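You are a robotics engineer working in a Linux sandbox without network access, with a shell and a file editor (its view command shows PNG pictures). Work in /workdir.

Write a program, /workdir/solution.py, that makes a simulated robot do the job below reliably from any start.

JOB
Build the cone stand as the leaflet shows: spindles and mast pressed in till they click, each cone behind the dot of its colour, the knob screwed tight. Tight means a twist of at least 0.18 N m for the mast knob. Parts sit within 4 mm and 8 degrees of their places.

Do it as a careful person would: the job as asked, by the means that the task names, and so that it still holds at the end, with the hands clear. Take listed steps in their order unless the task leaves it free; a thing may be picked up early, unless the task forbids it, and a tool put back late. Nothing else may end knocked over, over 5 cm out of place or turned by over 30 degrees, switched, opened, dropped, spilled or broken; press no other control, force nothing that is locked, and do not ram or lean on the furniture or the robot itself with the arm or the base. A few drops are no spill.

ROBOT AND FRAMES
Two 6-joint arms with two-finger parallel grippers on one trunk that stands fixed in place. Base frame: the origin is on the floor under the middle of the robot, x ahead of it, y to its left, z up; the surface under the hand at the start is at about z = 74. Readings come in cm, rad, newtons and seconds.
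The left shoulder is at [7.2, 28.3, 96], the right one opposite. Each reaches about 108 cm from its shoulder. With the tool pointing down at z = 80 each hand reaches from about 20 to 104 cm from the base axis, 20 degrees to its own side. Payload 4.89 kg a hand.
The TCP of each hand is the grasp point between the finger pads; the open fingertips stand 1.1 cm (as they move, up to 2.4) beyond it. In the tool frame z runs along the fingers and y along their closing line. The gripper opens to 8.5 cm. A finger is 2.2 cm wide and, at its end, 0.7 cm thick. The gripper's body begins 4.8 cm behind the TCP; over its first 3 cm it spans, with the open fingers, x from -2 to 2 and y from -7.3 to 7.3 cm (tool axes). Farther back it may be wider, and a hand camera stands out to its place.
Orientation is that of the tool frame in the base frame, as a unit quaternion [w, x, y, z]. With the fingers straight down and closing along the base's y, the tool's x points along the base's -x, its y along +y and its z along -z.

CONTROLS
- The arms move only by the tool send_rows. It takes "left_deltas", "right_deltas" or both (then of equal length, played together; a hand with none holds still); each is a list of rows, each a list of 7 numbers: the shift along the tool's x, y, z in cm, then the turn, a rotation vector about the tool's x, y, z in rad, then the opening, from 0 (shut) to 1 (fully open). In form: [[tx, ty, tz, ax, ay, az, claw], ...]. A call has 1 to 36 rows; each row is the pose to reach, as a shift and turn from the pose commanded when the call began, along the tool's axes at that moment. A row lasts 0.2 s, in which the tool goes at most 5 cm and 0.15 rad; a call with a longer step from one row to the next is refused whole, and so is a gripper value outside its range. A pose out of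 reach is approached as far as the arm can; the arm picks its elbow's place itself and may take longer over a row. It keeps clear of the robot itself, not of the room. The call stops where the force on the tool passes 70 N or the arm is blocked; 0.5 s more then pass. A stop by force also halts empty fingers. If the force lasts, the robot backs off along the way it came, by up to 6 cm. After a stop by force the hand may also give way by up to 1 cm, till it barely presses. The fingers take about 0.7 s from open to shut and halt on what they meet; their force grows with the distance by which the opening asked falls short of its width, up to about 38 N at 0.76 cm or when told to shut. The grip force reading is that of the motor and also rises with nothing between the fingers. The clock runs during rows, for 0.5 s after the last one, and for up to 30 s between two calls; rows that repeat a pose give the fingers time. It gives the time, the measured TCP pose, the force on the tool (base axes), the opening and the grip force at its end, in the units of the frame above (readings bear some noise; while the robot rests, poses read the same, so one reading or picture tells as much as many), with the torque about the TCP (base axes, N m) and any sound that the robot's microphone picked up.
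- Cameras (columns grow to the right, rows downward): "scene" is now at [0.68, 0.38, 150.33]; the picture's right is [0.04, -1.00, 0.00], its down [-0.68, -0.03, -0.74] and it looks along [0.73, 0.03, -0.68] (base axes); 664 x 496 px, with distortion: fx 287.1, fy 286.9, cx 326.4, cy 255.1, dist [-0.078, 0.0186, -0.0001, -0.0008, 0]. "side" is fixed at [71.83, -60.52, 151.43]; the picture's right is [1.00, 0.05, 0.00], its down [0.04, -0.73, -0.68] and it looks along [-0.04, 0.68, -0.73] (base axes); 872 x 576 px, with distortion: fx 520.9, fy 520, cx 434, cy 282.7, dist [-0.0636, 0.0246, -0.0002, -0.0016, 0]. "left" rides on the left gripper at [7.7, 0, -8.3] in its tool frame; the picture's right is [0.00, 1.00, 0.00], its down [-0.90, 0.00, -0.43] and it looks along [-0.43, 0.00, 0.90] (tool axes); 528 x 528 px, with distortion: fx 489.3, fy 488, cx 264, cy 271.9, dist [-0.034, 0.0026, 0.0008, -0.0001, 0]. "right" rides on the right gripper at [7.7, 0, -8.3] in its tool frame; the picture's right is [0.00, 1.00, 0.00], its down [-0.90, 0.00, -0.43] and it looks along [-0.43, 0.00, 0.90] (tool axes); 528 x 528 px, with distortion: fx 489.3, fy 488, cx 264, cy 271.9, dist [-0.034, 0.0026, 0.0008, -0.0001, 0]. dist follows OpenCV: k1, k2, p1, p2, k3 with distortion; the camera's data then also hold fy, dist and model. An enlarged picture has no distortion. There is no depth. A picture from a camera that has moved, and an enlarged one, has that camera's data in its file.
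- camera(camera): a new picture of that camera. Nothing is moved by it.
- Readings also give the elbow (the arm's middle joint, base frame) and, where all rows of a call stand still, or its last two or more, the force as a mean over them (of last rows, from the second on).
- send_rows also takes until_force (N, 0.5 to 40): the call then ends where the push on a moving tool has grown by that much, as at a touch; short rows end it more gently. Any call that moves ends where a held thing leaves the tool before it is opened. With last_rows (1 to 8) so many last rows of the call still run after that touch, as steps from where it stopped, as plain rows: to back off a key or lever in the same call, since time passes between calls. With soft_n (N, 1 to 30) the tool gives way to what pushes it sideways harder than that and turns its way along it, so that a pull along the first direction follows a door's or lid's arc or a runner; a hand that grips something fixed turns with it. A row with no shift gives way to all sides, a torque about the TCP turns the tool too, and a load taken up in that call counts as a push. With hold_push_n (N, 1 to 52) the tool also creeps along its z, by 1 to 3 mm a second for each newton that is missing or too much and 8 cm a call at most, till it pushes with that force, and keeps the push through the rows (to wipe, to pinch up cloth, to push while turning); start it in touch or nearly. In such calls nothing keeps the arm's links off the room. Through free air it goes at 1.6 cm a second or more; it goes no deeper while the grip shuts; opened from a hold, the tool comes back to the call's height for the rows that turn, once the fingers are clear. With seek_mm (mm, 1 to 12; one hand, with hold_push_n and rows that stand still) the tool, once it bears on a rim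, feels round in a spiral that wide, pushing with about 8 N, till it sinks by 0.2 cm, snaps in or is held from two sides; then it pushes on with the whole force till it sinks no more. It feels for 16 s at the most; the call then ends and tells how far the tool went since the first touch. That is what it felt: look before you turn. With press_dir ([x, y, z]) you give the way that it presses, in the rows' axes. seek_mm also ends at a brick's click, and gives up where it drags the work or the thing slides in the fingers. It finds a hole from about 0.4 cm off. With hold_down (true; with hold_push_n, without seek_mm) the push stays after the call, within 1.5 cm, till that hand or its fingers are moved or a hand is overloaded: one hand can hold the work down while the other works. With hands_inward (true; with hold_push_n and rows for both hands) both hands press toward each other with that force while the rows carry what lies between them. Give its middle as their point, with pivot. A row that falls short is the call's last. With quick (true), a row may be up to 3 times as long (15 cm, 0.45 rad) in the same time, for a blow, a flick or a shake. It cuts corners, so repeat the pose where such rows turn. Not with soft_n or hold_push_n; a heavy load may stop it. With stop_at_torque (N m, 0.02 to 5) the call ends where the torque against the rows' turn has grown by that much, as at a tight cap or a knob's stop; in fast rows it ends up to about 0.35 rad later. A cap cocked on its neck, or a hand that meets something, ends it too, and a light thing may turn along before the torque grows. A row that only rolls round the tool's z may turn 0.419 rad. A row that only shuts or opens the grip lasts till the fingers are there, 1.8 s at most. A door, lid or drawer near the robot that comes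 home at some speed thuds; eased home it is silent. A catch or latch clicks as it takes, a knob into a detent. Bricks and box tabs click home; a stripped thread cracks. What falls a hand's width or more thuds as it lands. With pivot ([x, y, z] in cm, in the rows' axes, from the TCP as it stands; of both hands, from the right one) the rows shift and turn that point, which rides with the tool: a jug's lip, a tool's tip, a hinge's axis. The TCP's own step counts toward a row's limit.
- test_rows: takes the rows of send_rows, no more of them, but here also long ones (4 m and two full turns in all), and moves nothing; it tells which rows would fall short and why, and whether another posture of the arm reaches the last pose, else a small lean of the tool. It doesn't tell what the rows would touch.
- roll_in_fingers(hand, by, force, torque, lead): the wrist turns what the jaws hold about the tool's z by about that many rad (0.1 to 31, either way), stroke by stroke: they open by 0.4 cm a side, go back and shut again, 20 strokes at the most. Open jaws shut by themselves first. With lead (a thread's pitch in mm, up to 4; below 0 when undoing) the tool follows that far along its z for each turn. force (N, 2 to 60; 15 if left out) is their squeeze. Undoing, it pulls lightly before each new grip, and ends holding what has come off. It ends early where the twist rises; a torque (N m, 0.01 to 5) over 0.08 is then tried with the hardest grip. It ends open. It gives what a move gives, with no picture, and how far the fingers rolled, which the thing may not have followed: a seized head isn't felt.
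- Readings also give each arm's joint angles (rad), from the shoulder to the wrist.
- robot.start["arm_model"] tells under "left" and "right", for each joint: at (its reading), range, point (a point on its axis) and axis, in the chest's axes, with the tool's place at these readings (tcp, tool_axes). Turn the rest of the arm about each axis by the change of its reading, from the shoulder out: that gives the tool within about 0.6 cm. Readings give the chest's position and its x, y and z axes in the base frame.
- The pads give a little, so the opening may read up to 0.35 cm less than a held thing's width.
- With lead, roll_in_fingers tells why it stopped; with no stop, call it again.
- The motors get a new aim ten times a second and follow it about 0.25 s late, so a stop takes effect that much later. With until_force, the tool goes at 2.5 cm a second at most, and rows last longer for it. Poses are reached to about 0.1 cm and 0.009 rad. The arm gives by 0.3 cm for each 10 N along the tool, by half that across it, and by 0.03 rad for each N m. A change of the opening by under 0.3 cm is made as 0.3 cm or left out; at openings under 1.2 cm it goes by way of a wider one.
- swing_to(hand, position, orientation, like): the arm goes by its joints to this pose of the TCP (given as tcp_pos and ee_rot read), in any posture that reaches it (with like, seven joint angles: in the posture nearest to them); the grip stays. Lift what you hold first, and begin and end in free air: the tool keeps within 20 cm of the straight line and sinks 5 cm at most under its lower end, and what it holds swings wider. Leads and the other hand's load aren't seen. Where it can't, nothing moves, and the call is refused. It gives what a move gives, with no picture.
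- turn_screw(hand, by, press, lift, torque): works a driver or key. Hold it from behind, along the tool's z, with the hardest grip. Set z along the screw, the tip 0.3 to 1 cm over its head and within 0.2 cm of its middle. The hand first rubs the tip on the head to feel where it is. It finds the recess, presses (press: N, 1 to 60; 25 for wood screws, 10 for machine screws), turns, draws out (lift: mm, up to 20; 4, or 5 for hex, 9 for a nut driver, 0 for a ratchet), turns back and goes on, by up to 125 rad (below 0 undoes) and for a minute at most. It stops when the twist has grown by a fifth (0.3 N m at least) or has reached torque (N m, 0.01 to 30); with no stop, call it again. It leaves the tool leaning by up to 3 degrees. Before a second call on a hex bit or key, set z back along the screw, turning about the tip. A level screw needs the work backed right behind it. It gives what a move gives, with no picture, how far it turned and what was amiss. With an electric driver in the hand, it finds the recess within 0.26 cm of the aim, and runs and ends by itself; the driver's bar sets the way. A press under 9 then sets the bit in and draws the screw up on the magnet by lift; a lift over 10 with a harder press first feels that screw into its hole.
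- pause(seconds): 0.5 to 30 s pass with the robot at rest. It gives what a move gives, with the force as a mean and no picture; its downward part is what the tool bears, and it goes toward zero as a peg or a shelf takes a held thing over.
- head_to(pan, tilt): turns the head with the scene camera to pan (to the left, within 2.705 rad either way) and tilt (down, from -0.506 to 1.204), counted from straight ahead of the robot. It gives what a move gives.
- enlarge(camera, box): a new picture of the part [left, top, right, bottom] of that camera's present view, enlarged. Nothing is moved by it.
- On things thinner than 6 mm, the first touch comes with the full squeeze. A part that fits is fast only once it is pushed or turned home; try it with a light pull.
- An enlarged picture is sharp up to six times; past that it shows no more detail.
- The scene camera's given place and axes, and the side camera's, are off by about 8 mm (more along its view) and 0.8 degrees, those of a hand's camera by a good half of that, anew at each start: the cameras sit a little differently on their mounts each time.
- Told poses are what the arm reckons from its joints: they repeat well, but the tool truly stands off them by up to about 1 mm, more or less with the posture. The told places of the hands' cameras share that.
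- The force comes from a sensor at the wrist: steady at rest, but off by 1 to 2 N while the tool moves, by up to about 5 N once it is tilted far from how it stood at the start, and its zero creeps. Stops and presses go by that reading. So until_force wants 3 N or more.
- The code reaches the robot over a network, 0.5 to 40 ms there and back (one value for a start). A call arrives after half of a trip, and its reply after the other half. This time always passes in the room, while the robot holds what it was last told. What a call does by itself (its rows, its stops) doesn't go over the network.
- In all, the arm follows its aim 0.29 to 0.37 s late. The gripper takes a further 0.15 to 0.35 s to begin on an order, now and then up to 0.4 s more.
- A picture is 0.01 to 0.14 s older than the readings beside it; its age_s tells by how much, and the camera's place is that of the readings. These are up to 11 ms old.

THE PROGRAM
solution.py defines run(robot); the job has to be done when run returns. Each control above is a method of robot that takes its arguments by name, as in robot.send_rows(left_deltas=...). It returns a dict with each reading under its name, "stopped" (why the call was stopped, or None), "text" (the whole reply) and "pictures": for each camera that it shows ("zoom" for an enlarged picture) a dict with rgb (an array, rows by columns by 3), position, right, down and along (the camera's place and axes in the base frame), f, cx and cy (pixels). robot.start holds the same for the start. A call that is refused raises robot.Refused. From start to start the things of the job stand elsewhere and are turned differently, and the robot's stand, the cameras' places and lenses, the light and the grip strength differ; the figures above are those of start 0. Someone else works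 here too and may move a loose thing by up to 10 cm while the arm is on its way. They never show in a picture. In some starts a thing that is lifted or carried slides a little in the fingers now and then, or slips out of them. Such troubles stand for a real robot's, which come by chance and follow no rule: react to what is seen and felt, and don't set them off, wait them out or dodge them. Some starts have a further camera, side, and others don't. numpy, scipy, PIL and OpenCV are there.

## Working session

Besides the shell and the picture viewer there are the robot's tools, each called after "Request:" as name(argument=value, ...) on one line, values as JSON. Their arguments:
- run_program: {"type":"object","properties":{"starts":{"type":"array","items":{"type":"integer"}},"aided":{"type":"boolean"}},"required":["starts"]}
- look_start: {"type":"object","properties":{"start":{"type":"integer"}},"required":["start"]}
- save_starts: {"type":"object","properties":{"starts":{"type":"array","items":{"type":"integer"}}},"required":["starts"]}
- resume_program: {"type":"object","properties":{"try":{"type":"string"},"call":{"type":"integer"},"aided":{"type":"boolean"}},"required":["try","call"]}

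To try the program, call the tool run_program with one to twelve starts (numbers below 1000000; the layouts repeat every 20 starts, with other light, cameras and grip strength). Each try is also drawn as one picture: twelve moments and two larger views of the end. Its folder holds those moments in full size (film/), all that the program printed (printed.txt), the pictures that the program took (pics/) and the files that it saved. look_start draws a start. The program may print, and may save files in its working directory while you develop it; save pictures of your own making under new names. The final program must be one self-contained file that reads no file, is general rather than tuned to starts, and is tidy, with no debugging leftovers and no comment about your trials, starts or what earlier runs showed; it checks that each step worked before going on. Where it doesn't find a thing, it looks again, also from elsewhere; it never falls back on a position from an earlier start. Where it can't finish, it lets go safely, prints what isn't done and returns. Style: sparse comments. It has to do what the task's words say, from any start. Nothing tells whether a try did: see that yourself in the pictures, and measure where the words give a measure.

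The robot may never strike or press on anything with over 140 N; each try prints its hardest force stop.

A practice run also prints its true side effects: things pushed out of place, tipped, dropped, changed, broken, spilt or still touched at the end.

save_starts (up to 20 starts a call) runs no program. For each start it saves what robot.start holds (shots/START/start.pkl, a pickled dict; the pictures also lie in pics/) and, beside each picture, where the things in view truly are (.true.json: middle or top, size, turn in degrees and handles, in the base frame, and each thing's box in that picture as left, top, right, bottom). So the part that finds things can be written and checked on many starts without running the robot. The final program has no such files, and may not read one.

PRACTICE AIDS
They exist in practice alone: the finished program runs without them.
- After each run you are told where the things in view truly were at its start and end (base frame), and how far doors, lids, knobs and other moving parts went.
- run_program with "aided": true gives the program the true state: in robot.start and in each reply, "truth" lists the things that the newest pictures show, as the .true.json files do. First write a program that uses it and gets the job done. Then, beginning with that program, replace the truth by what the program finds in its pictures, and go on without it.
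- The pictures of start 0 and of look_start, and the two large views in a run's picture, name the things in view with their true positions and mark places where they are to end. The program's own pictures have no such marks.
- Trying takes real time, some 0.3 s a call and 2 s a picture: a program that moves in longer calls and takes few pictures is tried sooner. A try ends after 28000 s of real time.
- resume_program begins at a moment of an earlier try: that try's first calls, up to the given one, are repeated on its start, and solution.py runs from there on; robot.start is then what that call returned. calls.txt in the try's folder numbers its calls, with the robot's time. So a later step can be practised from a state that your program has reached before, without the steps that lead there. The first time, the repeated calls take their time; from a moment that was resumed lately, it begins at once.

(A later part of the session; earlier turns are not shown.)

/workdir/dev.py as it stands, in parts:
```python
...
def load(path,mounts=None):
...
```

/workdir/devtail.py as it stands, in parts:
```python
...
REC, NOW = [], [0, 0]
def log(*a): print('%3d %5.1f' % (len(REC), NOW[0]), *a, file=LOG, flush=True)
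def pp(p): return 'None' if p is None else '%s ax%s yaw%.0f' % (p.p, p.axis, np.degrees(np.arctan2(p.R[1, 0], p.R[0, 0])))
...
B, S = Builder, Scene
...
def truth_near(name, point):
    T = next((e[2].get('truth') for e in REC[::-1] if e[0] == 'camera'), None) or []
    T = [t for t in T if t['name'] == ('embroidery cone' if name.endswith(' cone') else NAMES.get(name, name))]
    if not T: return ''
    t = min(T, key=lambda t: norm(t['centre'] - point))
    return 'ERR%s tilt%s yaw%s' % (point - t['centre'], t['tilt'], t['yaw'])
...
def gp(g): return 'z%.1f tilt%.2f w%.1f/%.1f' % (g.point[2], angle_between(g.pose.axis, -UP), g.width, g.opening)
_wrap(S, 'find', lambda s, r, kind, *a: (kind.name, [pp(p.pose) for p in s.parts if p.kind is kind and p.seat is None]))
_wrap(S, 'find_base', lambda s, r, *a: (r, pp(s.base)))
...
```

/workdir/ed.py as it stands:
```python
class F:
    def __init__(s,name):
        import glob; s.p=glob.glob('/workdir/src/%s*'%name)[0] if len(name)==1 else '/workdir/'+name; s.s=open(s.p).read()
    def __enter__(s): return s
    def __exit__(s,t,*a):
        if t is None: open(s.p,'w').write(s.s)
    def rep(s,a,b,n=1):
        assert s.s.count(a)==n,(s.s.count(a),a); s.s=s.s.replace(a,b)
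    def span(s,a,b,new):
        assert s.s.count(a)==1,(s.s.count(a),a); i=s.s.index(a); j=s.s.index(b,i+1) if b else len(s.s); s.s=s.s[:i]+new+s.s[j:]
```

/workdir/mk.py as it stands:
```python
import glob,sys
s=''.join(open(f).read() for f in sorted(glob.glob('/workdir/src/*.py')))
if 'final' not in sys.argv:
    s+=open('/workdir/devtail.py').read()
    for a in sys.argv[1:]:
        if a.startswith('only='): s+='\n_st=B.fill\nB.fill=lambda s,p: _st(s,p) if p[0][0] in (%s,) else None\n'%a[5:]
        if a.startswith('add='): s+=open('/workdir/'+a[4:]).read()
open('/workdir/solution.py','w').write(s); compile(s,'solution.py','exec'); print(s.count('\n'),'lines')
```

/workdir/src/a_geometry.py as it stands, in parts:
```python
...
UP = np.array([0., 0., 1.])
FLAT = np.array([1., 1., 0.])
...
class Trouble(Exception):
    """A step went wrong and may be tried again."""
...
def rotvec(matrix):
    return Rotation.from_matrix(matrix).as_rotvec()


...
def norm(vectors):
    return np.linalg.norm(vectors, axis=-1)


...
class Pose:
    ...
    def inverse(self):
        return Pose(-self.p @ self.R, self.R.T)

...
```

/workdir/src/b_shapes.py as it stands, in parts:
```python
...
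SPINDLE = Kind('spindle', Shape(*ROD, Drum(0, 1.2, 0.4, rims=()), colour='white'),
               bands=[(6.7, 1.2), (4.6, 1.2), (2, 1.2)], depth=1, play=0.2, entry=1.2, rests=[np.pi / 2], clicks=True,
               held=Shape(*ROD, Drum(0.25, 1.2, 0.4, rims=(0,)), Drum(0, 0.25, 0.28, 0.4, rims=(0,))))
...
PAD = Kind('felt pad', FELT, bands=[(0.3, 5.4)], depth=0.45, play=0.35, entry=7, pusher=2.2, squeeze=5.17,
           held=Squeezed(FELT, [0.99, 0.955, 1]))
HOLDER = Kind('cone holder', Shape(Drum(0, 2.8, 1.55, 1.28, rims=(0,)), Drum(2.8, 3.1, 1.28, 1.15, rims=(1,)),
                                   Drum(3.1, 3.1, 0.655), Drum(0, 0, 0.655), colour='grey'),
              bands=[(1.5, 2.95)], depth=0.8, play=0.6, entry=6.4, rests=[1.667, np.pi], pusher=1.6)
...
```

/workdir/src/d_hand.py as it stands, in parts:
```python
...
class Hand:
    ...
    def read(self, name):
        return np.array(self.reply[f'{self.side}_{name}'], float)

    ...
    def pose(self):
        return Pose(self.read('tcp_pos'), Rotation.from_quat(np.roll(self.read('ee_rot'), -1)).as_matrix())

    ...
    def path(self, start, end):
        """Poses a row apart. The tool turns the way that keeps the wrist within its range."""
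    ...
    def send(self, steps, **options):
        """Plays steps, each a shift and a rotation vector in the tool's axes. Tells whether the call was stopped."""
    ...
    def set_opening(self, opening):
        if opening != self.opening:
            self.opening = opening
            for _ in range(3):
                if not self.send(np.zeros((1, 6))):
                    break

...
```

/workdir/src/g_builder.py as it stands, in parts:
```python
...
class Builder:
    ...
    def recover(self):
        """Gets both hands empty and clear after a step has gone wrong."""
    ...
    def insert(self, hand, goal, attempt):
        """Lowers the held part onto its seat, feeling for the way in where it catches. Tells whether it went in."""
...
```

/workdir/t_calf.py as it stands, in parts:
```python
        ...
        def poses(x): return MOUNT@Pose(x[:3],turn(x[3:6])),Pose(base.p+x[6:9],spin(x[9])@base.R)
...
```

```bash
cd /workdir; cat > x_drop.py <<'E'

# ---- forced drops (development only)
DROP_KINDS, DROPPED = globals().get('DROP_KINDS', ['spindle', 'felt pad', 'cone holder', 'cone', 'mast', 'thread guide', 'knob']), []
RNG = [None, {}]
_go = Hand.go
def go(h, goal):
    if h.load:
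        name = 'cone' if h.load.kind.name.endswith(' cone') else h.load.kind.name
        if RNG[0] is None: RNG[0] = np.random.default_rng(int(1000 * h.mat_tone[2]) + globals().get('SEED', 0))
        rng, plan = RNG
        if name not in plan: plan[name] = [h.load, rng.integers(3) if h.load.kind in (SPINDLE, PAD, HOLDER) or name == 'cone' else 0, rng.random() < .25]
        p = plan[name]
        if p[0] is not h.load: p[0], p[1] = h.load, p[1] - 1
        far = norm((goal.p - h.pose.p) * FLAT) > 3
        if name in DROP_KINDS and name not in DROPPED and p[1] <= 0 and (far or p[2]):
            DROPPED.append(name); poses = h.path(h.pose, goal); k = int(rng.uniform(.3 if p[2] else 0, 1) * len(poses)) + 1
            o = h.opening; back = h.pose.inverse(); steps = [back @ q for q in poses[:k + 1] + poses[:k + 1][-1:] * 2]
            rows = [[*s.p, *rotvec(s.R), (o if i < k - 3 else min(h.width + 1.5, 8.5)) / 8.5] for i, s in enumerate(steps)]
            h.reply = h.robot.send_rows(**{h.side + '_deltas': [list(map(float, r)) for r in rows]})
            h.opening = min(h.grip.width + 1.5, 8.5); h.send(np.zeros((2, 6))); h.set_opening(o)
            log('DROP', name, pp(h.pose @ h.hold)); raise Trouble('forced drop')
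    return _go(h, goal)
Hand.go = go
_fill = B.fill
def fill(s, places):
    try: _fill(s, places)
    except GiveUp as e: log('==== GAVE UP', e); print('GAVE UP', e); s.recover()
B.fill = fill
E
python3 - <<'E'
import sys; sys.path.insert(0,'/workdir')
from ed import F
with F('devtail.py') as f:
    f.rep("[pp(p.pose) for p in s.parts if p.kind is kind and p.seat is None]","[pp(p.pose) + (' ' + truth_near(kind.name, p.middle) if p.pose else '') for p in s.parts if p.kind is kind and p.seat is None]")
    f.rep("    T = next((e[2].get('truth') for e in REC[::-1] if e[0] == 'camera'), None) or []\n","    T = sum([e[2].get('truth') or [] for e in REC if e[0] == 'camera'][-2:], [])\n")
    f.rep("t = min(T, key=","t = min(T[::-1], key=")
E
python3 mk.py add=x_drop.py
```

```text
1673 lines
```

Request:
run_program(starts=[6,10], aided=true)

```text
start 6: the program ran to its end; ended at 2022 s after 788 calls; force stops 0; side effects: stand knob on the floor; picture: runs/020_start6/film.png
truly, at the start (base frame, cm): cone stand base middle [77.9, -3.8, 76.8], turned -89.0 degrees; felt pad middle [71.5, 15.2, 76.8], turned -91.0 degrees; cone holder middle [89.1, 6.7, 75.5], turned 123.0 degrees; felt pad middle [80.0, 15.1, 76.8], turned -91.0 degrees; cone holder middle [80.1, 23.1, 77.2], turned -91.0 degrees; felt pad middle [88.5, 15.0, 76.8], turned -91.0 degrees; cone holder middle [60.7, 18.0, 75.5], turned 26.0 degrees; embroidery cone middle [77.2, -23.6, 79.0], turned -87.0 degrees; embroidery cone middle [86.0, -23.2, 79.0], turned -87.0 degrees; embroidery cone middle [68.4, -24.0, 79.0], turned -87.0 degrees; thread guide middle [77.9, -39.3, 75.9], turned 3.0 degrees; spindle middle [71.6, 29.0, 78.6], turned -91.0 degrees; spindle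 middle [80.1, 28.9, 78.6], turned -91.0 degrees; spindle middle [88.6, 28.8, 78.6], turned -91.0 degrees; square mast middle [87.5, -30.5, 83.8], turned -87.0 degrees; mast knob middle [68.6, -33.3, 75.6], turned -87.0 degrees
truly, at the end (base frame, cm): cone stand base middle [77.9, -3.7, 76.8], turned -89.0 degrees; felt pad middle [76.6, -11.2, 75.9], turned -119.0 degrees; cone holder middle [76.3, 3.8, 77.7], turned 22.0 degrees; felt pad middle [76.3, 3.7, 75.9], turned 136.0 degrees; cone holder middle [76.6, -11.2, 77.7], turned -150.0 degrees; felt pad middle [76.4, -3.7, 75.9], turned 121.0 degrees; cone holder middle [76.4, -3.8, 77.7], turned 11.0 degrees; embroidery cone middle [76.4, 3.8, 80.4], turned -36.0 degrees; embroidery cone middle [76.5, -3.7, 80.4], turned 4.0 degrees; embroidery cone middle [76.7, -11.2, 80.4], turned 116.0 degrees; thread guide middle [79.2, -16.1, 76.6], turned -51.0 degrees; spindle middle [76.5, -3.7, 78.5], turned -120.0 degrees; spindle middle [76.6, -11.2, 78.5], turned -119.0 degrees; spindle middle [84.8, 14.4, 76.3], turned 152.0 degrees; square mast middle [85.5, -2.8, 74.7], turned 42.0 degrees; mast knob middle [8.1, -24.7, 0.8], turned -83.0 degrees
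163 advance forced drop
163 check_hold the spindle is no longer held
280 advance the left hand was stopped: stopped in row 3 (left hand): the held thing left the tool; the commanded pose is now the measured one
280 check_hold the felt pad is no longer held
304 advance the left hand was stopped: stopped in row 5 (left hand): the held thing left the tool; the commanded pose is now the measured one
304 check_hold the felt pad is no longer held
333 check_hold the felt pad is no longer held
409 advance forced drop
409 check_hold the felt pad is no longer held
497 advance forced drop
497 check_hold the cone holder is no longer held
682 advance forced drop
683 check_hold the blue cone is no longer held
776 advance forced drop
777 check_hold the mast is no longer held
818 examine the mast is not where it was
895 examine the mast is not where it was
937 take the fingers met something beside the mast
946 examine the mast is not where it was
994 examine the mast is not where it was
1053 examine the mast is not where it was
1223 examine the mast is not where it was
GAVE UP the mast would not go into its place
1306 advance forced drop
1306 check_hold the thread guide is no longer held
1722 advance the thread guide was not found
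GAVE UP the thread guide was not found
1746 advance forced drop
1746 check_hold the knob is no longer held
2017 advance the knob was not found
GAVE UP the knob was not found

start 10: the program ran to its end; ended at 3876 s after 1380 calls; force stops 0; side effects: none; picture: runs/020_start10/film.png
truly, at the start (base frame, cm): cone stand base middle [64.0, 0.2, 76.8], turned -109.0 degrees; felt pad middle [55.5, 21.5, 76.8], turned -90.0 degrees; cone holder middle [50.1, 40.7, 75.5], turned 82.0 degrees; felt pad middle [64.0, 21.5, 76.8], turned -90.0 degrees; cone holder middle [64.0, 29.5, 77.2], turned -90.0 degrees; felt pad middle [72.5, 21.5, 76.8], turned -90.0 degrees; cone holder middle [76.6, 43.1, 75.5], turned 84.0 degrees; embroidery cone middle [62.1, -18.4, 79.0], turned -90.0 degrees; embroidery cone middle [70.9, -18.4, 79.0], turned -90.0 degrees; embroidery cone middle [53.3, -18.3, 79.0], turned -90.0 degrees; thread guide middle [62.1, -34.1, 75.9], turned 0.0 degrees; spindle middle [55.5, 35.3, 78.6], turned -90.0 degrees; spindle middle [64.0, 35.3, 78.6], turned -90.0 degrees; spindle middle [72.5, 35.3, 78.6], turned -90.0 degrees; square mast middle [72.1, -25.7, 83.8], turned -90.0 degrees; mast knob middle [53.1, -27.6, 75.6], turned -90.0 degrees
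truly, at the end (base frame, cm): cone stand base middle [64.1, 0.2, 76.8], turned -109.0 degrees; felt pad middle [62.7, 0.6, 75.9], turned 91.0 degrees; cone holder middle [62.7, 0.6, 77.8], turned 86.0 degrees; felt pad middle [65.2, 7.7, 75.9], turned 138.0 degrees; cone holder middle [65.2, 7.8, 77.7], turned -109.0 degrees; felt pad middle [60.4, -6.4, 75.9], turned -138.0 degrees; cone holder middle [60.3, -6.5, 77.7], turned 21.0 degrees; embroidery cone middle [65.2, 7.8, 80.4], turned -79.0 degrees; embroidery cone middle [62.5, 0.5, 80.4], turned -30.0 degrees; embroidery cone middle [60.3, -6.6, 80.4], turned -63.0 degrees; thread guide middle [75.7, 5.2, 76.5], turned -102.0 degrees; spindle middle [60.7, 16.0, 75.8], turned -178.0 degrees; spindle middle [62.8, 0.7, 78.5], turned -158.0 degrees; spindle middle [60.3, -6.4, 78.5], turned -169.0 degrees; square mast middle [74.1, 1.8, 74.7], turned -11.0 degrees; mast knob middle [69.8, 3.6, 76.4], turned 61.0 degrees
96 examine the spindle is not where it was
156 advance forced drop
156 check_hold the spindle is no longer held
180 examine the spindle is not where it was
251 examine the spindle is not where it was
286 examine the spindle is not where it was
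335 examine the spindle is not where it was
398 examine the spindle is not where it was
488 advance forced drop
488 check_hold the felt pad is no longer held
511 take the fingers met something beside the felt pad
524 take the fingers met something beside the felt pad
537 take the fingers met something beside the felt pad
634 advance the left hand was stopped: stopped in row 3 (left hand): the held thing left the tool; the commanded pose is now the measured one
634 check_hold the felt pad is no longer held
694 advance forced drop
694 check_hold the cone holder is no longer held
840 take the yellow cone is not between the fingers
851 examine the yellow cone is not where it was
875 advance the right hand was stopped: stopped in row 6 (right hand): the held thing left the tool; the commanded pose is now the measured one
881 set_down forced drop
995 advance forced drop
995 check_hold the mast is no longer held
1164 examine the mast is not where it was
1360 examine the mast is not where it was
1432 examine the mast is not where it was
1679 examine the mast is not where it was
GAVE UP the mast would not go into its place
2139 advance forced drop
2139 check_hold the thread guide is no longer held
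2203 finish the thread guide does not sit in its place
2618 advance the thread guide was not found
GAVE UP the thread guide was not found
2632 take there is no room to grip the knob
2665 advance forced drop
2665 check_hold the knob is no longer held
2878 screw the knob is not on the mast
2930 examine the knob is not where it was
GAVE UP the knob would not go into its place
```

```bash
cd /workdir; tail -1 runs/020_start6/log.txt; tail -1 runs/020_start10/log.txt; ./lg 020_start6 . 210 | sed -n '12,75p'
```

```text
788 2022.4 real 3565 cpu 1029
1380 3876.5 real 6775 cpu 1851
 38 65.8 find ('knob', ['[ 68.59 -33.26 74.95] ax[0. 0. 1.] yaw0 ERR[-0.02 0.04 0.15] tilt0 yaw-87.0'])
 38 65.8 survey ok
 38 65.8 ways_to_take ('spindle', 14, np.float64(0.8))
 38 65.8 plan spindle left z6.7 tilt0.00 w1.2/2.9 [80.11 28.84 82.59] ax[0 0 -1.] yaw-180
 42 84.3 examine spindle [80.2 28.97 74.39] ax[ 0. 0 1.] yaw0 m[0.72 0.72] w[0.68 0.66] tint1.00 ERR[ 0.09 0.07 -0.11] tilt0 yaw-91.0
 44 86.9 examine spindle [80.21 28.97 74.35] ax[ 0. 0 1.] yaw0 m[0.71 0.72] w[0.66 0.68] tint1.00 ERR[ 0.11 0.07 -0.15] tilt0 yaw-91.0
 47 92.5 take hold [ 0.05 0 8.09] ax[0 0. -1.] yaw180 w1.20
 51 98.7 check_hold hold [0.06 0.07 8.04] ax[-0.01 0.01 -1. ] yaw-180 tight0.42 sunk0.49 any0.51 ERR[ 0.09 0.1 -0.11] tilt0 yaw-104.0
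 51 98.7 track_base [77.85 -3.75 73.97] ax[0. 0. 1.] yaw-89 m[0.77] w[0.73]
 55 107.2 insert True try0 left-0.07 ['snap']
 59 111.6 track_base [77.84 -3.76 73.94] ax[ 0. 0 1.] yaw-89 m[0.73] w[0.67]
 59 111.6 sits True m[0.59] w[0.48] off[ 0.04 -0.01 0.02]
 59 111.6 finish ==== DONE spindle
 59 111.6 ways_to_take ('spindle', 22, np.float64(0.7))
 59 111.6 plan spindle left z6.7 tilt0.00 w1.2/2.9 [71.65 29. 82.6 ] ax[0 0. -1.] yaw-180
 61 114.5 examine spindle [71.71 29.1 74.35] ax[ 0. 0 1.] yaw0 m[0.64 0.68] w[0.56 0.62] tint1.00 ERR[ 0.1 0.1 -0.15] tilt0 yaw-91.0
 63 117.2 examine spindle [71.71 29.1 74.4 ] ax[ 0. 0 1.] yaw0 m[0.65 0.65] w[0.5 0.53] tint1.00 ERR[ 0.1 0.1 -0.1] tilt0 yaw-91.0
 65 121.5 take hold [0.05 0. 8.12] ax[0 0. -1.] yaw180 w1.20
 69 128.1 check_hold hold [0.06 0.07 8.09] ax[0 0. -1.] yaw-180 tight0.33 sunk0.33 any0.35 ERR[ 0.14 0.05 -0.12] tilt0 yaw-120.0
 69 128.1 track_base [77.91 -3.76 73.96] ax[ 0. 0 1.] yaw-89 m[0.81] w[0.76]
 73 136.6 insert True try0 left-0.07 ['snap']
 77 141.2 track_base [77.9 -3.74 73.96] ax[ 0. 0 1.] yaw-90 m[0.73] w[0.64]
 77 141.2 sits True m[0.5] w[0.45] off[-0.03 0.02 0.14]
 77 141.2 finish ==== DONE spindle
 77 141.2 ways_to_take ('spindle', 14, np.float64(0.9))
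 77 141.2 plan spindle left z6.7 tilt0.00 w1.2/2.9 [89.19 28.69 81.79] ax[0 0. -1.] yaw-180
 79 144.7 examine spindle [88.87 28.91 73.93] ax[ 0. 0 1.] yaw0 m[0.68 0.69] w[0.42 0.45] tint0.78 ERR[ 0.26 0.11 -0.57] tilt0 yaw-91.0
 82 148.5 examine spindle [88.7 28.89 74.36] ax[ 0. 0 1.] yaw0 m[0.67 0.67] w[0.47 0.48] tint0.77 ERR[ 0.1 0.09 -0.14] tilt0 yaw-91.0
 87 156.6 take hold [0.06 0. 8.12] ax[0 0. -1.] yaw180 w1.20
 91 163.1 DROP spindle [82.6 8.8 85.52] ax[0. 0. 1.] yaw-15
 91 163.1 !! advance Trouble forced drop
 92 163.1 !! check_hold Trouble the spindle is no longer held
 94 166.2 recover ok
 98 171.6 find ('spindle', ['None'])
 98 171.6 find ('spindle', ['[76.11 4.16 75.24] ax[0. 0. 1.] yaw0 ERR[-0.3 0.56 0.84] tilt0 yaw-105.0'])
 98 171.6 find ('felt pad', ['[88.39 14.87 76.65] ax[0. 0. 1.] yaw-0 ERR[-0.51 0.07 0.15] tilt0 yaw-91.0', '[71.44 15.18 76.57] ax[0. 0. 1.] yaw-0 ERR[-0.06 -0.02 0.07] tilt0 yaw-91.0', '[84.68 12.33 76.8 ] ax[
 98 171.6 hunt ok
 98 171.6 ways_to_take ('spindle', 28, np.float64(0.8))
 98 171.6 plan spindle right z6.7 tilt0.00 w1.2/2.9 [76.11 4.16 83.35] ax[0 0 -1.] yaw-150
101 197.1 examine spindle [76.15 3.51 74.98] ax[0 0 1.] yaw30 m[0.64 0.61] w[0.47 0.5 ] tint1.00 ERR[-0.26 -0.1 0.58] tilt0 yaw-105.0
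104 201.1 examine spindle [76.3 3.58 74.57] ax[ 0. 0 1.] yaw30 m[0.64 0.64] w[0.48 0.5 ] tint1.00 ERR[-0.11 -0.02 0.17] tilt0 yaw-105.0
107 207.2 take hold [-0.01 0 8.12] ax[ 0. 0. -1.] yaw180 w1.15
111 212.9 check_hold hold [-0.24 0.02 8.48] ax[0 -0.01 -1. ] yaw-180 tight0.62 sunk0.67 any0.77 ERR[ 0.12 0.04 -0.13] tilt1 yaw-119.0
111 212.9 track_base [77.83 -3.74 74.07] ax[0. 0. 1.] yaw-89 m[0.73] w[0.72]
116 222.6 insert True try0 left-0.24 ['snap']
120 227.6 track_base [77.83 -3.74 74.05] ax[0. 0. 1.] yaw-89 m[0.73] w[0.71]
120 227.6 sits True m[0.78] w[0.53] off[ 0.06 0 -0.09]
120 227.6 finish ==== DONE spindle
120 227.6 ways_to_take ('felt pad', 22, np.float64(2.9))
120 227.6 plan felt pad left z0.3 tilt0.00 w5.4/7.1 [84.68 12.33 78.65] ax[ 0. 0 -1.] yaw-150
124 238.7 examine felt pad [84.53 12.37 76.98] ax[0 0 1.] yaw30 m[0.54 0.62] w[0.42 0.55] tint1.00 ERR[-0.07 0.07 -0.02] tilt177 yaw-138.0
126 242.5 examine felt pad [84.53 12.37 77.01] ax[0 0 1.] yaw30 m[0.48 0.57] w[0.38 0.5 ] tint1.00 ERR[-0.07 0.07 0.01] tilt177 yaw-138.0
130 248.5 take hold [-0.01 0. 1.87] ax[0 0. -1.] yaw180 w5.25
134 254.9 check_hold hold [0.01 0.09 2.36] ax[ 0.08 0 -1. ] yaw-180 tight0.22 sunk0.49 any0.49 ERR[0.08 0.08 0.07] tilt173 yaw136.0
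134 254.9 track_base [77.85 -3.71 73.92] ax[ 0. 0 1.] yaw-90 m[0.57] w[0.49]
137 263.0 insert True try0 left0.11 []
140 265.8 track_base [77.86 -3.71 73.98] ax[ 0. 0 1.] yaw-89 m[0.06] w[0.05]
140 265.8 sits True m[0.69] w[0.4] off[-0.05 0.02 0.04]
140 265.8 finish ==== DONE felt pad
140 265.8 ways_to_take ('felt pad', 28, np.float64(1.3))
140 265.8 plan felt pad left z0.3 tilt0.00 w5.4/7.1 [71.44 15.18 78.42] ax[0 0 -1.] yaw165
143 270.6 examine felt pad [71.46 15.29 76.49] ax[0. 0. 1.] yaw-15 m[0.62 0.6 ] w[0.54 0.55] tint1.00 ERR[-0.04 0.09 -0.01] tilt0 yaw-91.0
145 274.5 examine felt pad [71.45 15.3 76.48] ax[0. 0. 1.] yaw-15 m[0.6 0.6] w[0.53 0.53] tint1.00 ERR[-0.05 0.1 -0.02] tilt0 yaw-91.0
148 279.2 take hold [0.01 0. 1.86] ax[0 0. -1.] yaw180 w4.81
```

View /workdir/runs/020_start6/film.png

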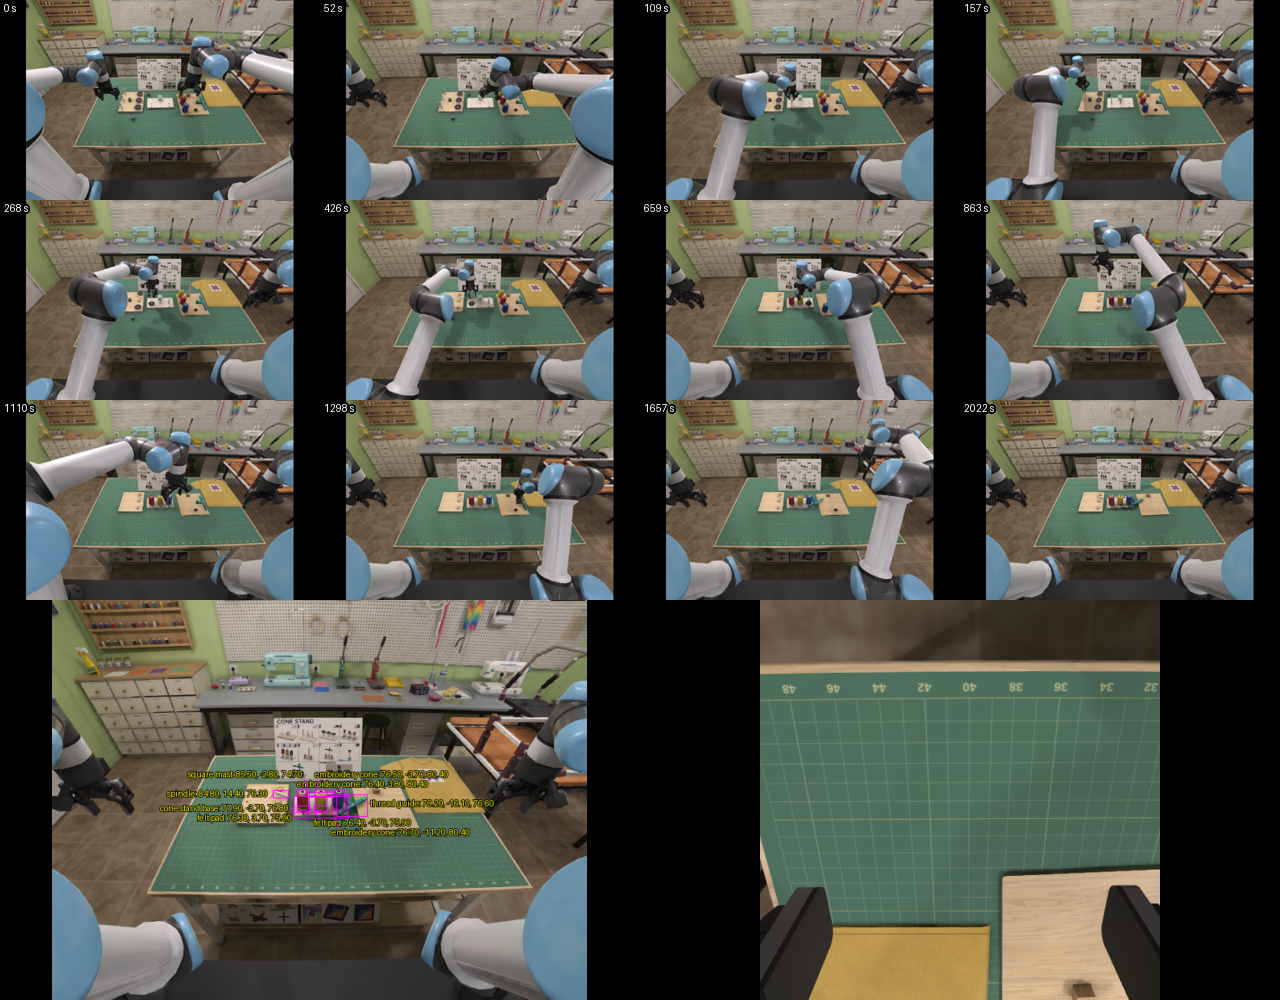

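```bash
cd /workdir; ./lg 020_start6 'plan|take|check_hold|insert|!!|DROP|DONE|sits|hunt' 150 | grep -v ways_to | sed -n '37,100p'; sed -n '/^148 /,/^153 /p' runs/020_start6/log.txt | sed -E 's/ +/ /g' | cut -c1-170 | head
```

```text
164 302.8 take hold [0.06 0. 1.91] ax[-0.01 0. -1. ] yaw180 w5.31
165 304.3 !! advance Trouble the left hand was stopped: stopped in row 5 (left hand): the held thing left the tool; the commanded pose is now the meas
166 304.3 !! check_hold Trouble the felt pad is no longer held
174 314.9 hunt ok
174 314.9 plan felt pad left z0.3 tilt0.00 w5.4/7.1 [73.62 16.69 77.99] ax[-0.21 -0.14 -0.97] yaw-150
181 327.3 take hold [0.02 0. 1.85] ax[ 0. 0. -1.] yaw180 w5.25
185 333.4 !! check_hold Trouble the felt pad is no longer held
211 390.3 hunt ok
211 390.3 plan felt pad left z0.3 tilt0.00 w5.4/7.1 [88.39 14.87 78.49] ax[0 0 -1.] yaw150
218 402.4 take hold [-0.01 0. 1.86] ax[ 0.01 0. -1. ] yaw180 w5.21
222 409.1 DROP felt pad [76.47 -3.72 85.65] ax[0 0 1.] yaw-29
222 409.1 !! advance Trouble forced drop
223 409.1 !! check_hold Trouble the felt pad is no longer held
230 418.4 hunt ok
230 418.4 plan felt pad left z0.3 tilt0.30 w5.4/7.1 [85.37 4.66 76.68] ax[-0.11 -0.02 -0.99] yaw-180
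237 431.6 take hold [ 0.09 0 1.83] ax[-0.29 0. -0.96] yaw180 w5.17
241 437.7 check_hold hold [0.14 0.09 1.94] ax[-0.32 -0.01 -0.95] yaw180 tight0.38 sunk0.60 any0.60 ERR[ 0.12 -0.04 -0.11] tilt3 yaw121.0
244 445.6 insert True try0 left0.46 []
247 448.6 sits True m[0.5] w[0.35] off[-0.06 0.13 0. ]
247 448.6 finish ==== DONE felt pad
247 448.6 plan felt pad left z0.3 tilt0.00 w5.4/7.1 [71.97 23.6 77.33] ax[ 0. 0. -1.] yaw135
255 462.1 take hold [0 0 2.1] ax[ 0. 0. -1.] yaw180 w5.21
258 467.1 check_hold hold [-0.02 0.1 2.11] ax[ 0. 0.01 -1. ] yaw-180 tight0.46 sunk0.46 any0.47 ERR[ 0.12 -0.03 -0.06] tilt1 yaw-118.0
261 475.7 insert True try0 left0.09 []
264 478.4 sits True m[0.62] w[0.43] off[0.02 0.11 0.01]
264 478.4 finish ==== DONE felt pad
264 478.4 plan cone holder left z1.5 tilt0.00 w3.0/4.7 [89.11 6.68 77.07] ax[0 0 -1.] yaw105
272 492.3 take hold [0.03 0. 3.11] ax[0 0. -1.] yaw180 w2.69
275 497.2 DROP cone holder [89.13 6.87 82.54] ax[0. 0. 1.] yaw-75
275 497.2 !! advance Trouble forced drop
276 497.2 !! check_hold Trouble the cone holder is no longer held
283 506.8 hunt ok
283 506.8 plan cone holder left z1.5 tilt0.00 w3.0/4.7 [89.33 6.75 76.82] ax[0 0 -1.] yaw-120
290 520.3 take hold [0.02 0. 3.07] ax[0 0. -1.] yaw180 w2.69
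293 526.1 check_hold hold [0.01 0.09 3.08] ax[0 0 -1.] yaw-180 tight0.77 sunk0.77 any0.77 ERR[ 0.05 0.07 -0.04] tilt0 yaw23.0
296 534.3 insert True try0 left0.04 []
299 537.0 sits True m[0.66] w[0.62] off[-0.1 0.1 0.17]
299 537.0 finish ==== DONE cone holder
299 537.0 plan cone holder left z1.5 tilt0.00 w3.0/4.7 [60.62 18.09 77.03] ax[0 0 -1.] yaw165
307 551.1 take hold [-0.01 0. 3. ] ax[0 0. -1.] yaw180 w2.92
310 555.7 check_hold hold [0. 0.1 2.97] ax[ 0. 0. -1.] yaw180 tight0.69 sunk0.68 any0.70 ERR[ 0.11 0.03 -0.07] tilt0 yaw11.0
313 563.9 insert True try0 left-0.05 []
316 567.2 sits True m[0.48] w[0.24] off[-0.07 0.01 0.19]
316 567.2 finish ==== DONE cone holder
316 567.2 plan cone holder left z1.5 tilt0.00 w3.0/4.7 [80. 23.04 78.82] ax[ 0. 0 -1.] yaw180
324 580.2 take hold [-0.1 0. 3.01] ax[ 0. 0. -1.] yaw180 w2.92
327 585.0 check_hold hold [-0.09 0.09 3.04] ax[ 0. 0 -1.] yaw180 tight0.74 sunk0.76 any0.76 ERR[ 0.03 -0.01 -0.04] tilt0 yaw-150.0
331 594.8 insert True try0 left0.08 []
334 597.7 sits True m[0.5] w[0.31] off[-0.02 0.08 0.13]
334 597.7 finish ==== DONE cone holder
334 597.7 plan red cone right z6.6 tilt0.00 w4.8/6.5 [ 77.18 -23.56 82.57] ax[0 0. -1.] yaw-180
343 618.2 take hold [-0.01 0 7.7 ] ax[ 0. 0. -1.] yaw180 w4.77
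346 622.8 check_hold hold [ 0.02 -0.04 7.73] ax[0 0 -1.] yaw-180 tight0.51 sunk0.51 any0.51 ERR[-0.04 -0.06 0.14] tilt0 yaw-42.0
349 630.8 insert True try0 left0.35 []
352 633.7 sits True m[0.7] w[0.7] off[0.04 0.02 0.18]
352 633.7 finish ==== DONE red cone
352 633.7 plan yellow cone right z6.6 tilt0.00 w4.8/6.5 [ 85.85 -23.18 82.44] ax[0 0. -1.] yaw150
358 644.9 take hold [-0.13 0. 7.73] ax[0 0. -1.] yaw180 w4.72
361 650.3 check_hold hold [-0.09 -0.06 7.74] ax[0 0. -1.] yaw-180 tight0.49 sunk0.50 any0.50 ERR[-0.06 -0.08 0.09] tilt0 yaw3.0
364 659.0 insert True try0 left0.10 []
367 662.0 sits True m[0.65] w[0.62] off[ 0.02 0 0.1 ]
367 662.0 finish ==== DONE yellow cone
367 662.0 plan blue cone right z6.6 tilt0.00 w4.8/6.5 [ 68.39 -23.97 82.57] ax[0 0. -1.] yaw-180
374 674.2 take hold [-0.06 0. 7.68] ax[ 0. 0. -1.] yaw180 w4.77
148 279.2 mv l 1 [0. 0. 0. 0. 0. 0. 0.61] -> [71.46 15.28 78.34] F [ 0.1 -0.6 0.5] Tz 0.02 w 4.81
148 279.2 take hold [0.01 0. 1.86] ax[-0. 0. -1.] yaw180 w4.81 (0.2s)
149 280.2 mv l 5 [-0.02 0. -9.17 0. 0. -0. 0.61] -> [71.45 15.28 84.47] F [-0.3 0. -0.1] Tz -0.01 w 5.21 stopped in row 3 (left hand): the held thing left the tool; the c
149 280.2 !! advance Trouble the left hand was stopped: stopped in row 3 (left hand): the held thing left the tool; the commanded pose is now the measured one
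150 280.2 cam left 39
150 280.2 !! check_hold Trouble the felt pad is no longer held
151 281.6 mv l 1 [0. 0. 0. 0. 0. 0. 0.79] -> [71.44 15.27 84.48] F [-0.1 -0.2 0.2] Tz 0.01 w 6.68
152 283.3 mv l 5 [ -0.02 0. -10. 0. 0. -0. 0.79] -> [71.4 15.25 94.52] F [ 0. -0.4 0.2] Tz 0.0 w 6.68
153 284.6 mv r 1 [0. 0. 0. 0. 0. 0. 0.52] -> [ 42.02 -49.97 109.15] F [0.3 1. 0.6] Tz 0.0 w 4.43
```

```bash
cd /workdir; cat x_pad.py; cat > t_padlog.py <<'E'
import pickle,sys,numpy as np,re
for run in sys.argv[1:]:
    L=open(f'runs/{run}/log.txt').read().split('\n'); start,rec=pickle.load(open(f'runs/{run}/rec.pkl','rb'))
    pad=False
    for k,l in enumerate(L):
        if ' plan ' in l: pad='felt' in l
        if pad and ' take hold' in l:
            n=int(l.split()[0]); side='left' if 'left_deltas' in rec[n-1][1] else 'right'
            moves=[e[2] for e in rec[n-2:n+4] if e[0]!='camera']
            nxt=next(x for x in L[k+1:] if 'check_hold' in x or 'DROP' in x)
            print(run,n,'z%.2f'%moves[1][side+'_tcp_pos'][2],'hold z',l.split(']')[0].split()[-1],'dt%.1f'%(moves[1]['t']-moves[0]['t']),[(m[side+'_gripper_width'],m[side+'_grasp_force']) for m in moves[:4]],re.sub(' +',' ',nxt[10:])[:48])
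E
python3 t_padlog.py 017_start11 017_start16 018_start11 018_start16 020_start6 020_start10
```

```text
def _run(robot):
    b = Builder(robot); h = b.hands[0]
    pads = [np.array(t['centre']) for t in robot.start['truth'] if t['name'] == 'felt pad']
    def sag():
        r = robot.camera(camera='left'); T = [np.array(t['centre']) for t in r['truth'] if t['name'] == 'felt pad']
        t = min(T, key=lambda t: norm((t - h.pose.p) * FLAT)); return t
    def rel(t): return '%.2f' % (h.pose.p[2] - t[2] - 1.56)
    b.park(but=h)
    for n in range(12):
        p = pads[n % 2]; sq = (5.25, 4.9, 5.25, 4.9, 4.6, 4.6)[n // 2]; h.opening = 7.1
        tool = Pose(p + 1.56 * UP, spin(-0.3 * (n % 3)) @ DOWN)
        h.go(tool.raised(9)); h.go(tool.raised(1.5)); h.settle(tool.raised(1.5)); h.lower(tool.p[2])
        h.set_opening(sq); out = ['sq', sq, 'w', h.width, 'F', h.read('grasp_force')]
        try:
            h.go(tool.raised(9)); h.go(tool.raised(9).shifted([-6, -6, 0])); h.go(tool.raised(9)); out += ['sag', rel(sag()), 'w', h.width, 'F', h.read('grasp_force')]
            h.set_opening(5.25); h.go(tool.raised(8)); out += ['relaxed', rel(sag()), 'w', h.width, 'F', h.read('grasp_force')]
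        except Trouble as e: out += ['LEFT', rel(sag())]
        print(*out)
        h.go(tool.raised(1.5)); h.lower(tool.p[2] + 0.1); h.set_opening(7.1); h.go(tool.raised(9)); pads[n % 2] = sag()
017_start11 106 z78.35 hold z 1.86 dt1.4 [(7.12, 0.1), (5.17, 1.1), (5.17, 1.7), (5.17, 1.6)] check_hold hold [-0. 0.06 1.86] ax[ 0. 0. -1.] y
017_start11 124 z78.41 hold z 1.88 dt1.5 [(7.12, 0.1), (5.29, 1.5), (5.29, 1.2), (5.29, 1.1)] check_hold hold [-0.03 0.08 1.86] ax[ 0. -0. -1.
017_start11 141 z78.41 hold z 1.88 dt1.3 [(7.07, 0.0), (5.32, 1.5), (5.32, 0.8), (5.32, 0.8)] check_hold hold [0.03 0.07 1.9 ] ax[-0. 0. -1.] 
018_start11 106 z78.43 hold z 1.86 dt0.9 [(5.32, 2.1), (5.29, 1.3), (5.29, 1.2), (5.29, 1.5)] check_hold hold [-0.06 0.11 1.91] ax[-0.01 0. -1
018_start11 124 z78.38 hold z 1.87 dt1.6 [(6.27, 0.0), (5.32, 1.3), (5.32, 0.6), (5.32, 0.6)] check_hold hold [-0.05 0.11 1.82] ax[-0. -0.01 -
018_start11 143 z78.37 hold z 1.84 dt0.9 [(5.32, 1.7), (5.29, 0.9), (5.29, 0.9), (5.29, 0.9)] check_hold hold [-0.05 0.1 1.87] ax[-0. 0. -1.] 
018_start16 106 z78.50 hold z 1.9 dt1.3 [(7.08, 0.0), (5.25, 11.3), (5.31, 0.0), (6.79, 0.0)] !! check_hold Trouble the felt pad is no longer 
018_start16 121 z78.45 hold z 1.86 dt1.5 [(7.13, 0.1), (5.28, 1.6), (5.28, 1.3), (5.28, 1.1)] check_hold hold [-0.03 0.08 1.89] ax[-0. -0. -1.
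018_start16 139 z78.55 hold z 1.95 dt1.3 [(6.29, 0.0), (5.31, 0.9), (5.31, 1.2), (5.31, 0.5)] check_hold hold [-0.05 0.09 1.91] ax[-0. -0.01 -
018_start16 157 z78.40 hold z 1.83 dt1.5 [(7.13, 0.0), (5.25, 1.6), (5.28, 2.2), (5.28, 1.9)] check_hold hold [0.08 0.07 2.18] ax[-0. 0. -1.] 
020_start6 130 z78.88 hold z 1.87 dt0.9 [(5.92, 2.0), (5.25, 1.3), (5.21, 0.8), (5.21, 0.8)] check_hold hold [0.01 0.09 2.36] ax[ 0.08 -0. -1
020_start6 148 z78.34 hold z 1.86 dt1.3 [(7.12, 0.0), (4.81, 14.7), (5.21, 0.0), (6.68, 0.1)] !! check_hold Trouble the felt pad is no longer 
020_start6 164 z78.37 hold z 1.91 dt1.3 [(7.08, 0.1), (5.31, 2.9), (6.19, 0.1), (7.77, 0.1)] !! check_hold Trouble the felt pad is no longer 
020_start6 181 z78.15 hold z 1.85 dt1.2 [(7.12, 0.1), (5.25, 0.1), (5.25, 0.1), (5.25, 0.1)] !! check_hold Trouble the felt pad is no longer 
020_start6 218 z78.34 hold z 1.86 dt1.5 [(7.12, 0.1), (5.21, 2.5), (5.17, 1.9), (6.68, 0.2)] DROP felt pad [76.47 -3.72 85.65] ax[-0. -0. 1.]
020_start6 237 z76.77 hold z 1.83 dt1.4 [(7.12, 0.0), (5.17, 1.5), (5.17, 1.2), (5.17, 1.2)] check_hold hold [0.14 0.09 1.94] ax[-0.32 -0.01 
020_start6 255 z77.77 hold z 2.1 dt1.5 [(7.16, 0.2), (5.21, 1.9), (5.21, 1.3), (5.21, 1.0)] check_hold hold [-0.02 0.1 2.11] ax[ 0. 0.01 -1.
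020_start10 201 z78.75 hold z 1.75 dt1.5 [(7.1, 0.1), (5.25, 1.0), (5.25, 1.5), (5.25, 0.6)] check_hold hold [-0.01 -0.08 1.78] ax[ 0. 0. -1.
020_start10 218 z78.42 hold z 1.88 dt0.8 [(5.21, 2.1), (5.21, 1.6), (5.21, 1.2), (6.67, 0.1)] DROP felt pad [64.42 15.55 85.77] ax[ 0. -0. 1.]
020_start10 266 z77.82 hold z 1.81 dt0.8 [(5.25, 1.5), (5.21, 1.4), (5.21, 0.6), (5.21, 1.5)] check_hold hold [-0.08 -0.06 1.83] ax[ 0. 0.01 -
020_start10 285 z76.23 hold z 2.19 dt1.3 [(6.34, 0.0), (4.92, 2.3), (4.92, 2.0), (4.92, 2.5)] check_hold hold [-0.02 -0.09 2.19] ax[ 0. 0. -1.
020_start10 304 z78.52 hold z 1.96 dt1.4 [(7.13, 0.0), (5.25, 2.2), (5.15, 0.1), (6.63, 0.1)] !! check_hold Trouble the felt pad is no longer 
020_start10 322 z78.36 hold z 1.84 dt0.9 [(5.21, 0.1), (5.21, 0.3), (5.21, 0.9), (5.21, 0.8)] check_hold hold [ 0.03 -0.06 1.77] ax[-0. 0. -1.
```

```bash
cd /workdir; sed -n '/^284 /,/^296 /p' runs/020_start10/log.txt | sed -E 's/ +/ /g' | cut -c1-200; sed -n '/^164 /,/^166 /p;/^181 /,/^185 /p' runs/020_start6/log.txt | sed -E 's/ +/ /g' | cut -c1-170; cat runs/019_start16/printed.txt runs/019_start7/printed.txt | head -30
```

```text
284 596.4 mv r 6 [-0.01 0. 1.21 0. 0. 0. 0.74] until_force=5 -> [44.2 -1.11 76.18] F [-0.6 1.1 0.6] Tz 0.03 w 6.34
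285 597.7 mv r 1 [0. 0. 0. 0. 0. 0. 0.61] -> [44.19 -1.13 76.23] F [-0.5 1. 1.8] Tz 0.03 w 4.92
285 597.7 take hold [-0.02 0. 2.19] ax[ 0. 0. -1.] yaw180 w4.92 (0.2s)
286 599.5 mv r 6 [ 0.08 -0.02 -11.55 -0. -0. 0. 0.61] -> [44.15 -1.17 87.76] F [-0.4 0. -1. ] Tz 0.01 w 4.92
287 601.8 mv r 8 [-14.44 -11.78 -0.1 -0. -0. 0.59 0.61] -> [62.72 0.77 87.76] F [-0.6 -0.1 -0.5] Tz 0.03 w 4.92
288 601.8 cam right 80
288 601.8 check_hold hold [-0.02 -0.09 2.19] ax[ 0. 0. -1.] yaw180 tight0.36 sunk0.36 any0.41 ERR[ 0.05 -0.11 0.07] tilt180 yaw92.0 (0.1s)
288 601.8 track_base [64.07 0.09 74.11] ax[-0. -0. 1.] yaw-109 m[0.67] w[0.59] (0.1s)
289 603.2 mv r 3 [ 0.03 -0.15 2.05 0. -0. 0. 0.61] -> [62.7 0.57 85.77] F [-0.2 1. 0. ] Tz 0.02 w 4.92
290 606.0 mv r 11 [-0.01 -0.01 1.46 0. 0. 0. 0.61] until_force=5 -> [62.71 0.6 84.32] F [-0.3 0.5 0.6] Tz 0.03 w 4.92
291 610.1 mv r 9 [-0.02 -0.03 6.61 0. 0. 0. 0.61] until_force=5 -> [62.74 0.63 77.87] F [-0.8 -0.4 4.4] Tz 0.01 w 4.95
291 610.1 insert True try0 left-0.04 [] (0.0s)
292 611.7 mv r 1 [0. 0. 0. 0. 0. 0. 0.74] -> [62.73 0.62 77.87] F [-0.3 0. 0.2] Tz 0.02 w 6.34
293 613.1 mv r 4 [ 0.01 0.02 -3.92 0. -0. 0. 0.74] -> [62.73 0.63 81.62] F [ 0. 0.6 -0.2] Tz 0.03 w 6.34
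294 613.1 cam right 81
294 613.1 track_base [64.06 0.11 74.13] ax[-0. -0. 1.] yaw-109 m[0.64] w[0.57] (0.0s)
294 613.1 sits True m[0.67] w[0.41] off[-0.05 -0.02 -0. ] (0.1s)
294 613.1 finish ==== DONE felt pad (0.1s)
294 613.1 ways_to_take ('felt pad', 26, np.float64(1.3)) (0.2s)
294 613.1 plan felt pad left z0.3 tilt0.00 w5.4/7.1 [72.47 21.46 78.41] ax[-0. -0. -1.] yaw180
295 615.7 mv r 8 [ 0.03 0.09 -20.4 0. -0. 0. 0.74] -> [ 62.65 0.7 102.01] F [-0.1 0.4 -0.3] Tz 0.02 w 6.34
296 619.9 mv r 18 [ 30.26 -45.61 -7.1 0. -0. 0.2 0.74] -> [ 41.79 -49.9 109.11] F [-0.1 0.3 -0.8] Tz 0.03 w 6.34
164 302.8 mv l 1 [0. 0. 0. 0. 0. 0. 0.61] -> [71.49 15.34 78.37] F [ 0.1 -0.5 1.3] Tz -0.01 w 5.31
164 302.8 take hold [0.06 0. 1.91] ax[-0.01 0. -1. ] yaw180 w5.31 (0.2s)
165 304.3 mv l 5 [-0.05 -0.01 -9.15 -0. 0. 0. 0.61] -> [71.47 15.36 87.5 ] F [-0.5 -0.1 -0.6] Tz -0.01 w 6.19 stopped in row 5 (left hand): the held thing left the tool; 
165 304.3 !! advance Trouble the left hand was stopped: stopped in row 5 (left hand): the held thing left the tool; the commanded pose is now the measured one
166 304.3 cam left 44
181 327.3 mv l 1 [0. 0. 0. 0. 0. 0. 0.61] -> [73.52 16.75 78.15] F [0.2 0.1 0.3] Tz 0.01 w 5.25
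181 327.3 take hold [0.02 0. 1.85] ax[ 0. 0. -1.] yaw180 w5.25 (0.2s)
182 329.0 mv l 5 [ 2.51 -0.18 -9.49 -0. -0. 0. 0.61] -> [73.44 16.77 87.96] F [ 0.3 -0.4 -0.5] Tz -0.03 w 5.25
183 332.1 mv l 12 [ 7.3 -19.27 2.28 -0.15 -0.22 1.03 0.61] -> [76.43 -3.82 87.9 ] F [ 0.1 -0.1 0. ] Tz 0.01 w 5.25
184 333.4 mv l 3 [-0. 0.1 1.48 0. 0. -0. 0.61] -> [76.45 -3.72 86.47] F [-0.3 -0.6 0.2] Tz 0.02 w 5.25
185 333.4 cam left 49
sq 5.25 w 5.28 F 1.5 sag 0.02 w 5.28 F 0.9 relaxed -0.01 w 5.28 F 1.0
sq 5.25 w 5.31 F 0.9 sag -0.01 w 5.31 F 0.8 relaxed -0.02 w 5.31 F 1.1
sq 4.9 w 4.99 F 2.4 sag 0.03 w 4.99 F 1.9 relaxed 7.99 w 5.28 F 0.0
sq 4.9 w 4.99 F 2.5 sag -0.04 w 4.99 F 2.1 relaxed 8.54 w 5.28 F 0.1
sq 5.25 w 5.19 F 1.7 sag 0.05 w 5.19 F 1.8 relaxed 0.10 w 5.19 F 1.5
sq 5.25 w 5.45 F 3.8 sag 9.01 w 5.25 F 0.1 relaxed 7.98 w 5.25 F 0.1
sq 4.9 w 4.96 F 0.8 sag 9.01 w 4.93 F 0.1 relaxed 8.02 w 5.25 F 0.1
sq 4.9 w 5.08 F 3.0 sag 8.99 w 4.96 F 0.1 relaxed 7.98 w 5.25 F 0.1
sq 4.6 w 4.61 F 3.8 sag 9.07 w 4.44 F 0.1 relaxed 8.13 w 5.25 F 0.1
sq 4.6 w 4.76 F 3.2 sag 9.00 w 4.61 F 0.0 relaxed 7.96 w 5.28 F 0.2
sq 4.6 w 4.73 F 2.7 sag 9.10 w 4.61 F 0.0 relaxed 8.07 w 5.31 F 0.0
sq 4.6 w 4.81 F 3.7 sag 9.01 w 4.64 F 0.0 relaxed 8.03 w 5.25 F 0.1
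sq 5.25 w 5.29 F 1.0 sag 0.05 w 5.29 F 1.5 relaxed 0.01 w 5.29 F 1.6
sq 5.25 w 5.32 F 1.2 sag -0.09 w 5.32 F 2.2 relaxed -0.08 w 5.32 F 1.3
sq 4.9 w 5.05 F 3.2 sag -0.04 w 5.0 F 2.3 relaxed 8.33 w 5.29 F 0.0
sq 4.9 w 5.0 F 2.3 sag 0.11 w 5.0 F 2.0 relaxed 7.95 w 5.29 F 0.0
sq 5.25 w 5.37 F 2.4 sag 8.97 w 5.29 F 0.0 relaxed 8.02 w 5.29 F 0.1
sq 5.25 w 5.29 F 0.1 sag -0.73 w 5.32 F 0.2 relaxed -0.78 w 5.32 F 0.4
sq 4.9 w 5.0 F 2.5 sag 8.92 w 4.91 F 0.0 relaxed 8.06 w 5.32 F 0.1
sq 4.9 w 4.97 F 1.4 sag 9.05 w 4.91 F 0.1 relaxed 8.00 w 5.32 F 0.1
sq 4.6 w 4.72 F 2.5 sag 8.98 w 4.59 F 0.0 relaxed 8.07 w 5.32 F 0.0
sq 4.6 w 4.64 F 1.1 sag 9.14 w 4.59 F 0.0 relaxed 8.20 w 5.32 F 0.0
sq 4.6 w 4.75 F 3.2 sag 9.03 w 4.64 F 0.0 relaxed 8.00 w 5.24 F 0.0
sq 4.6 w 4.67 F 1.3 sag 9.15 w 4.64 F 0.1 relaxed 8.10 w 5.24 F 0.1
```

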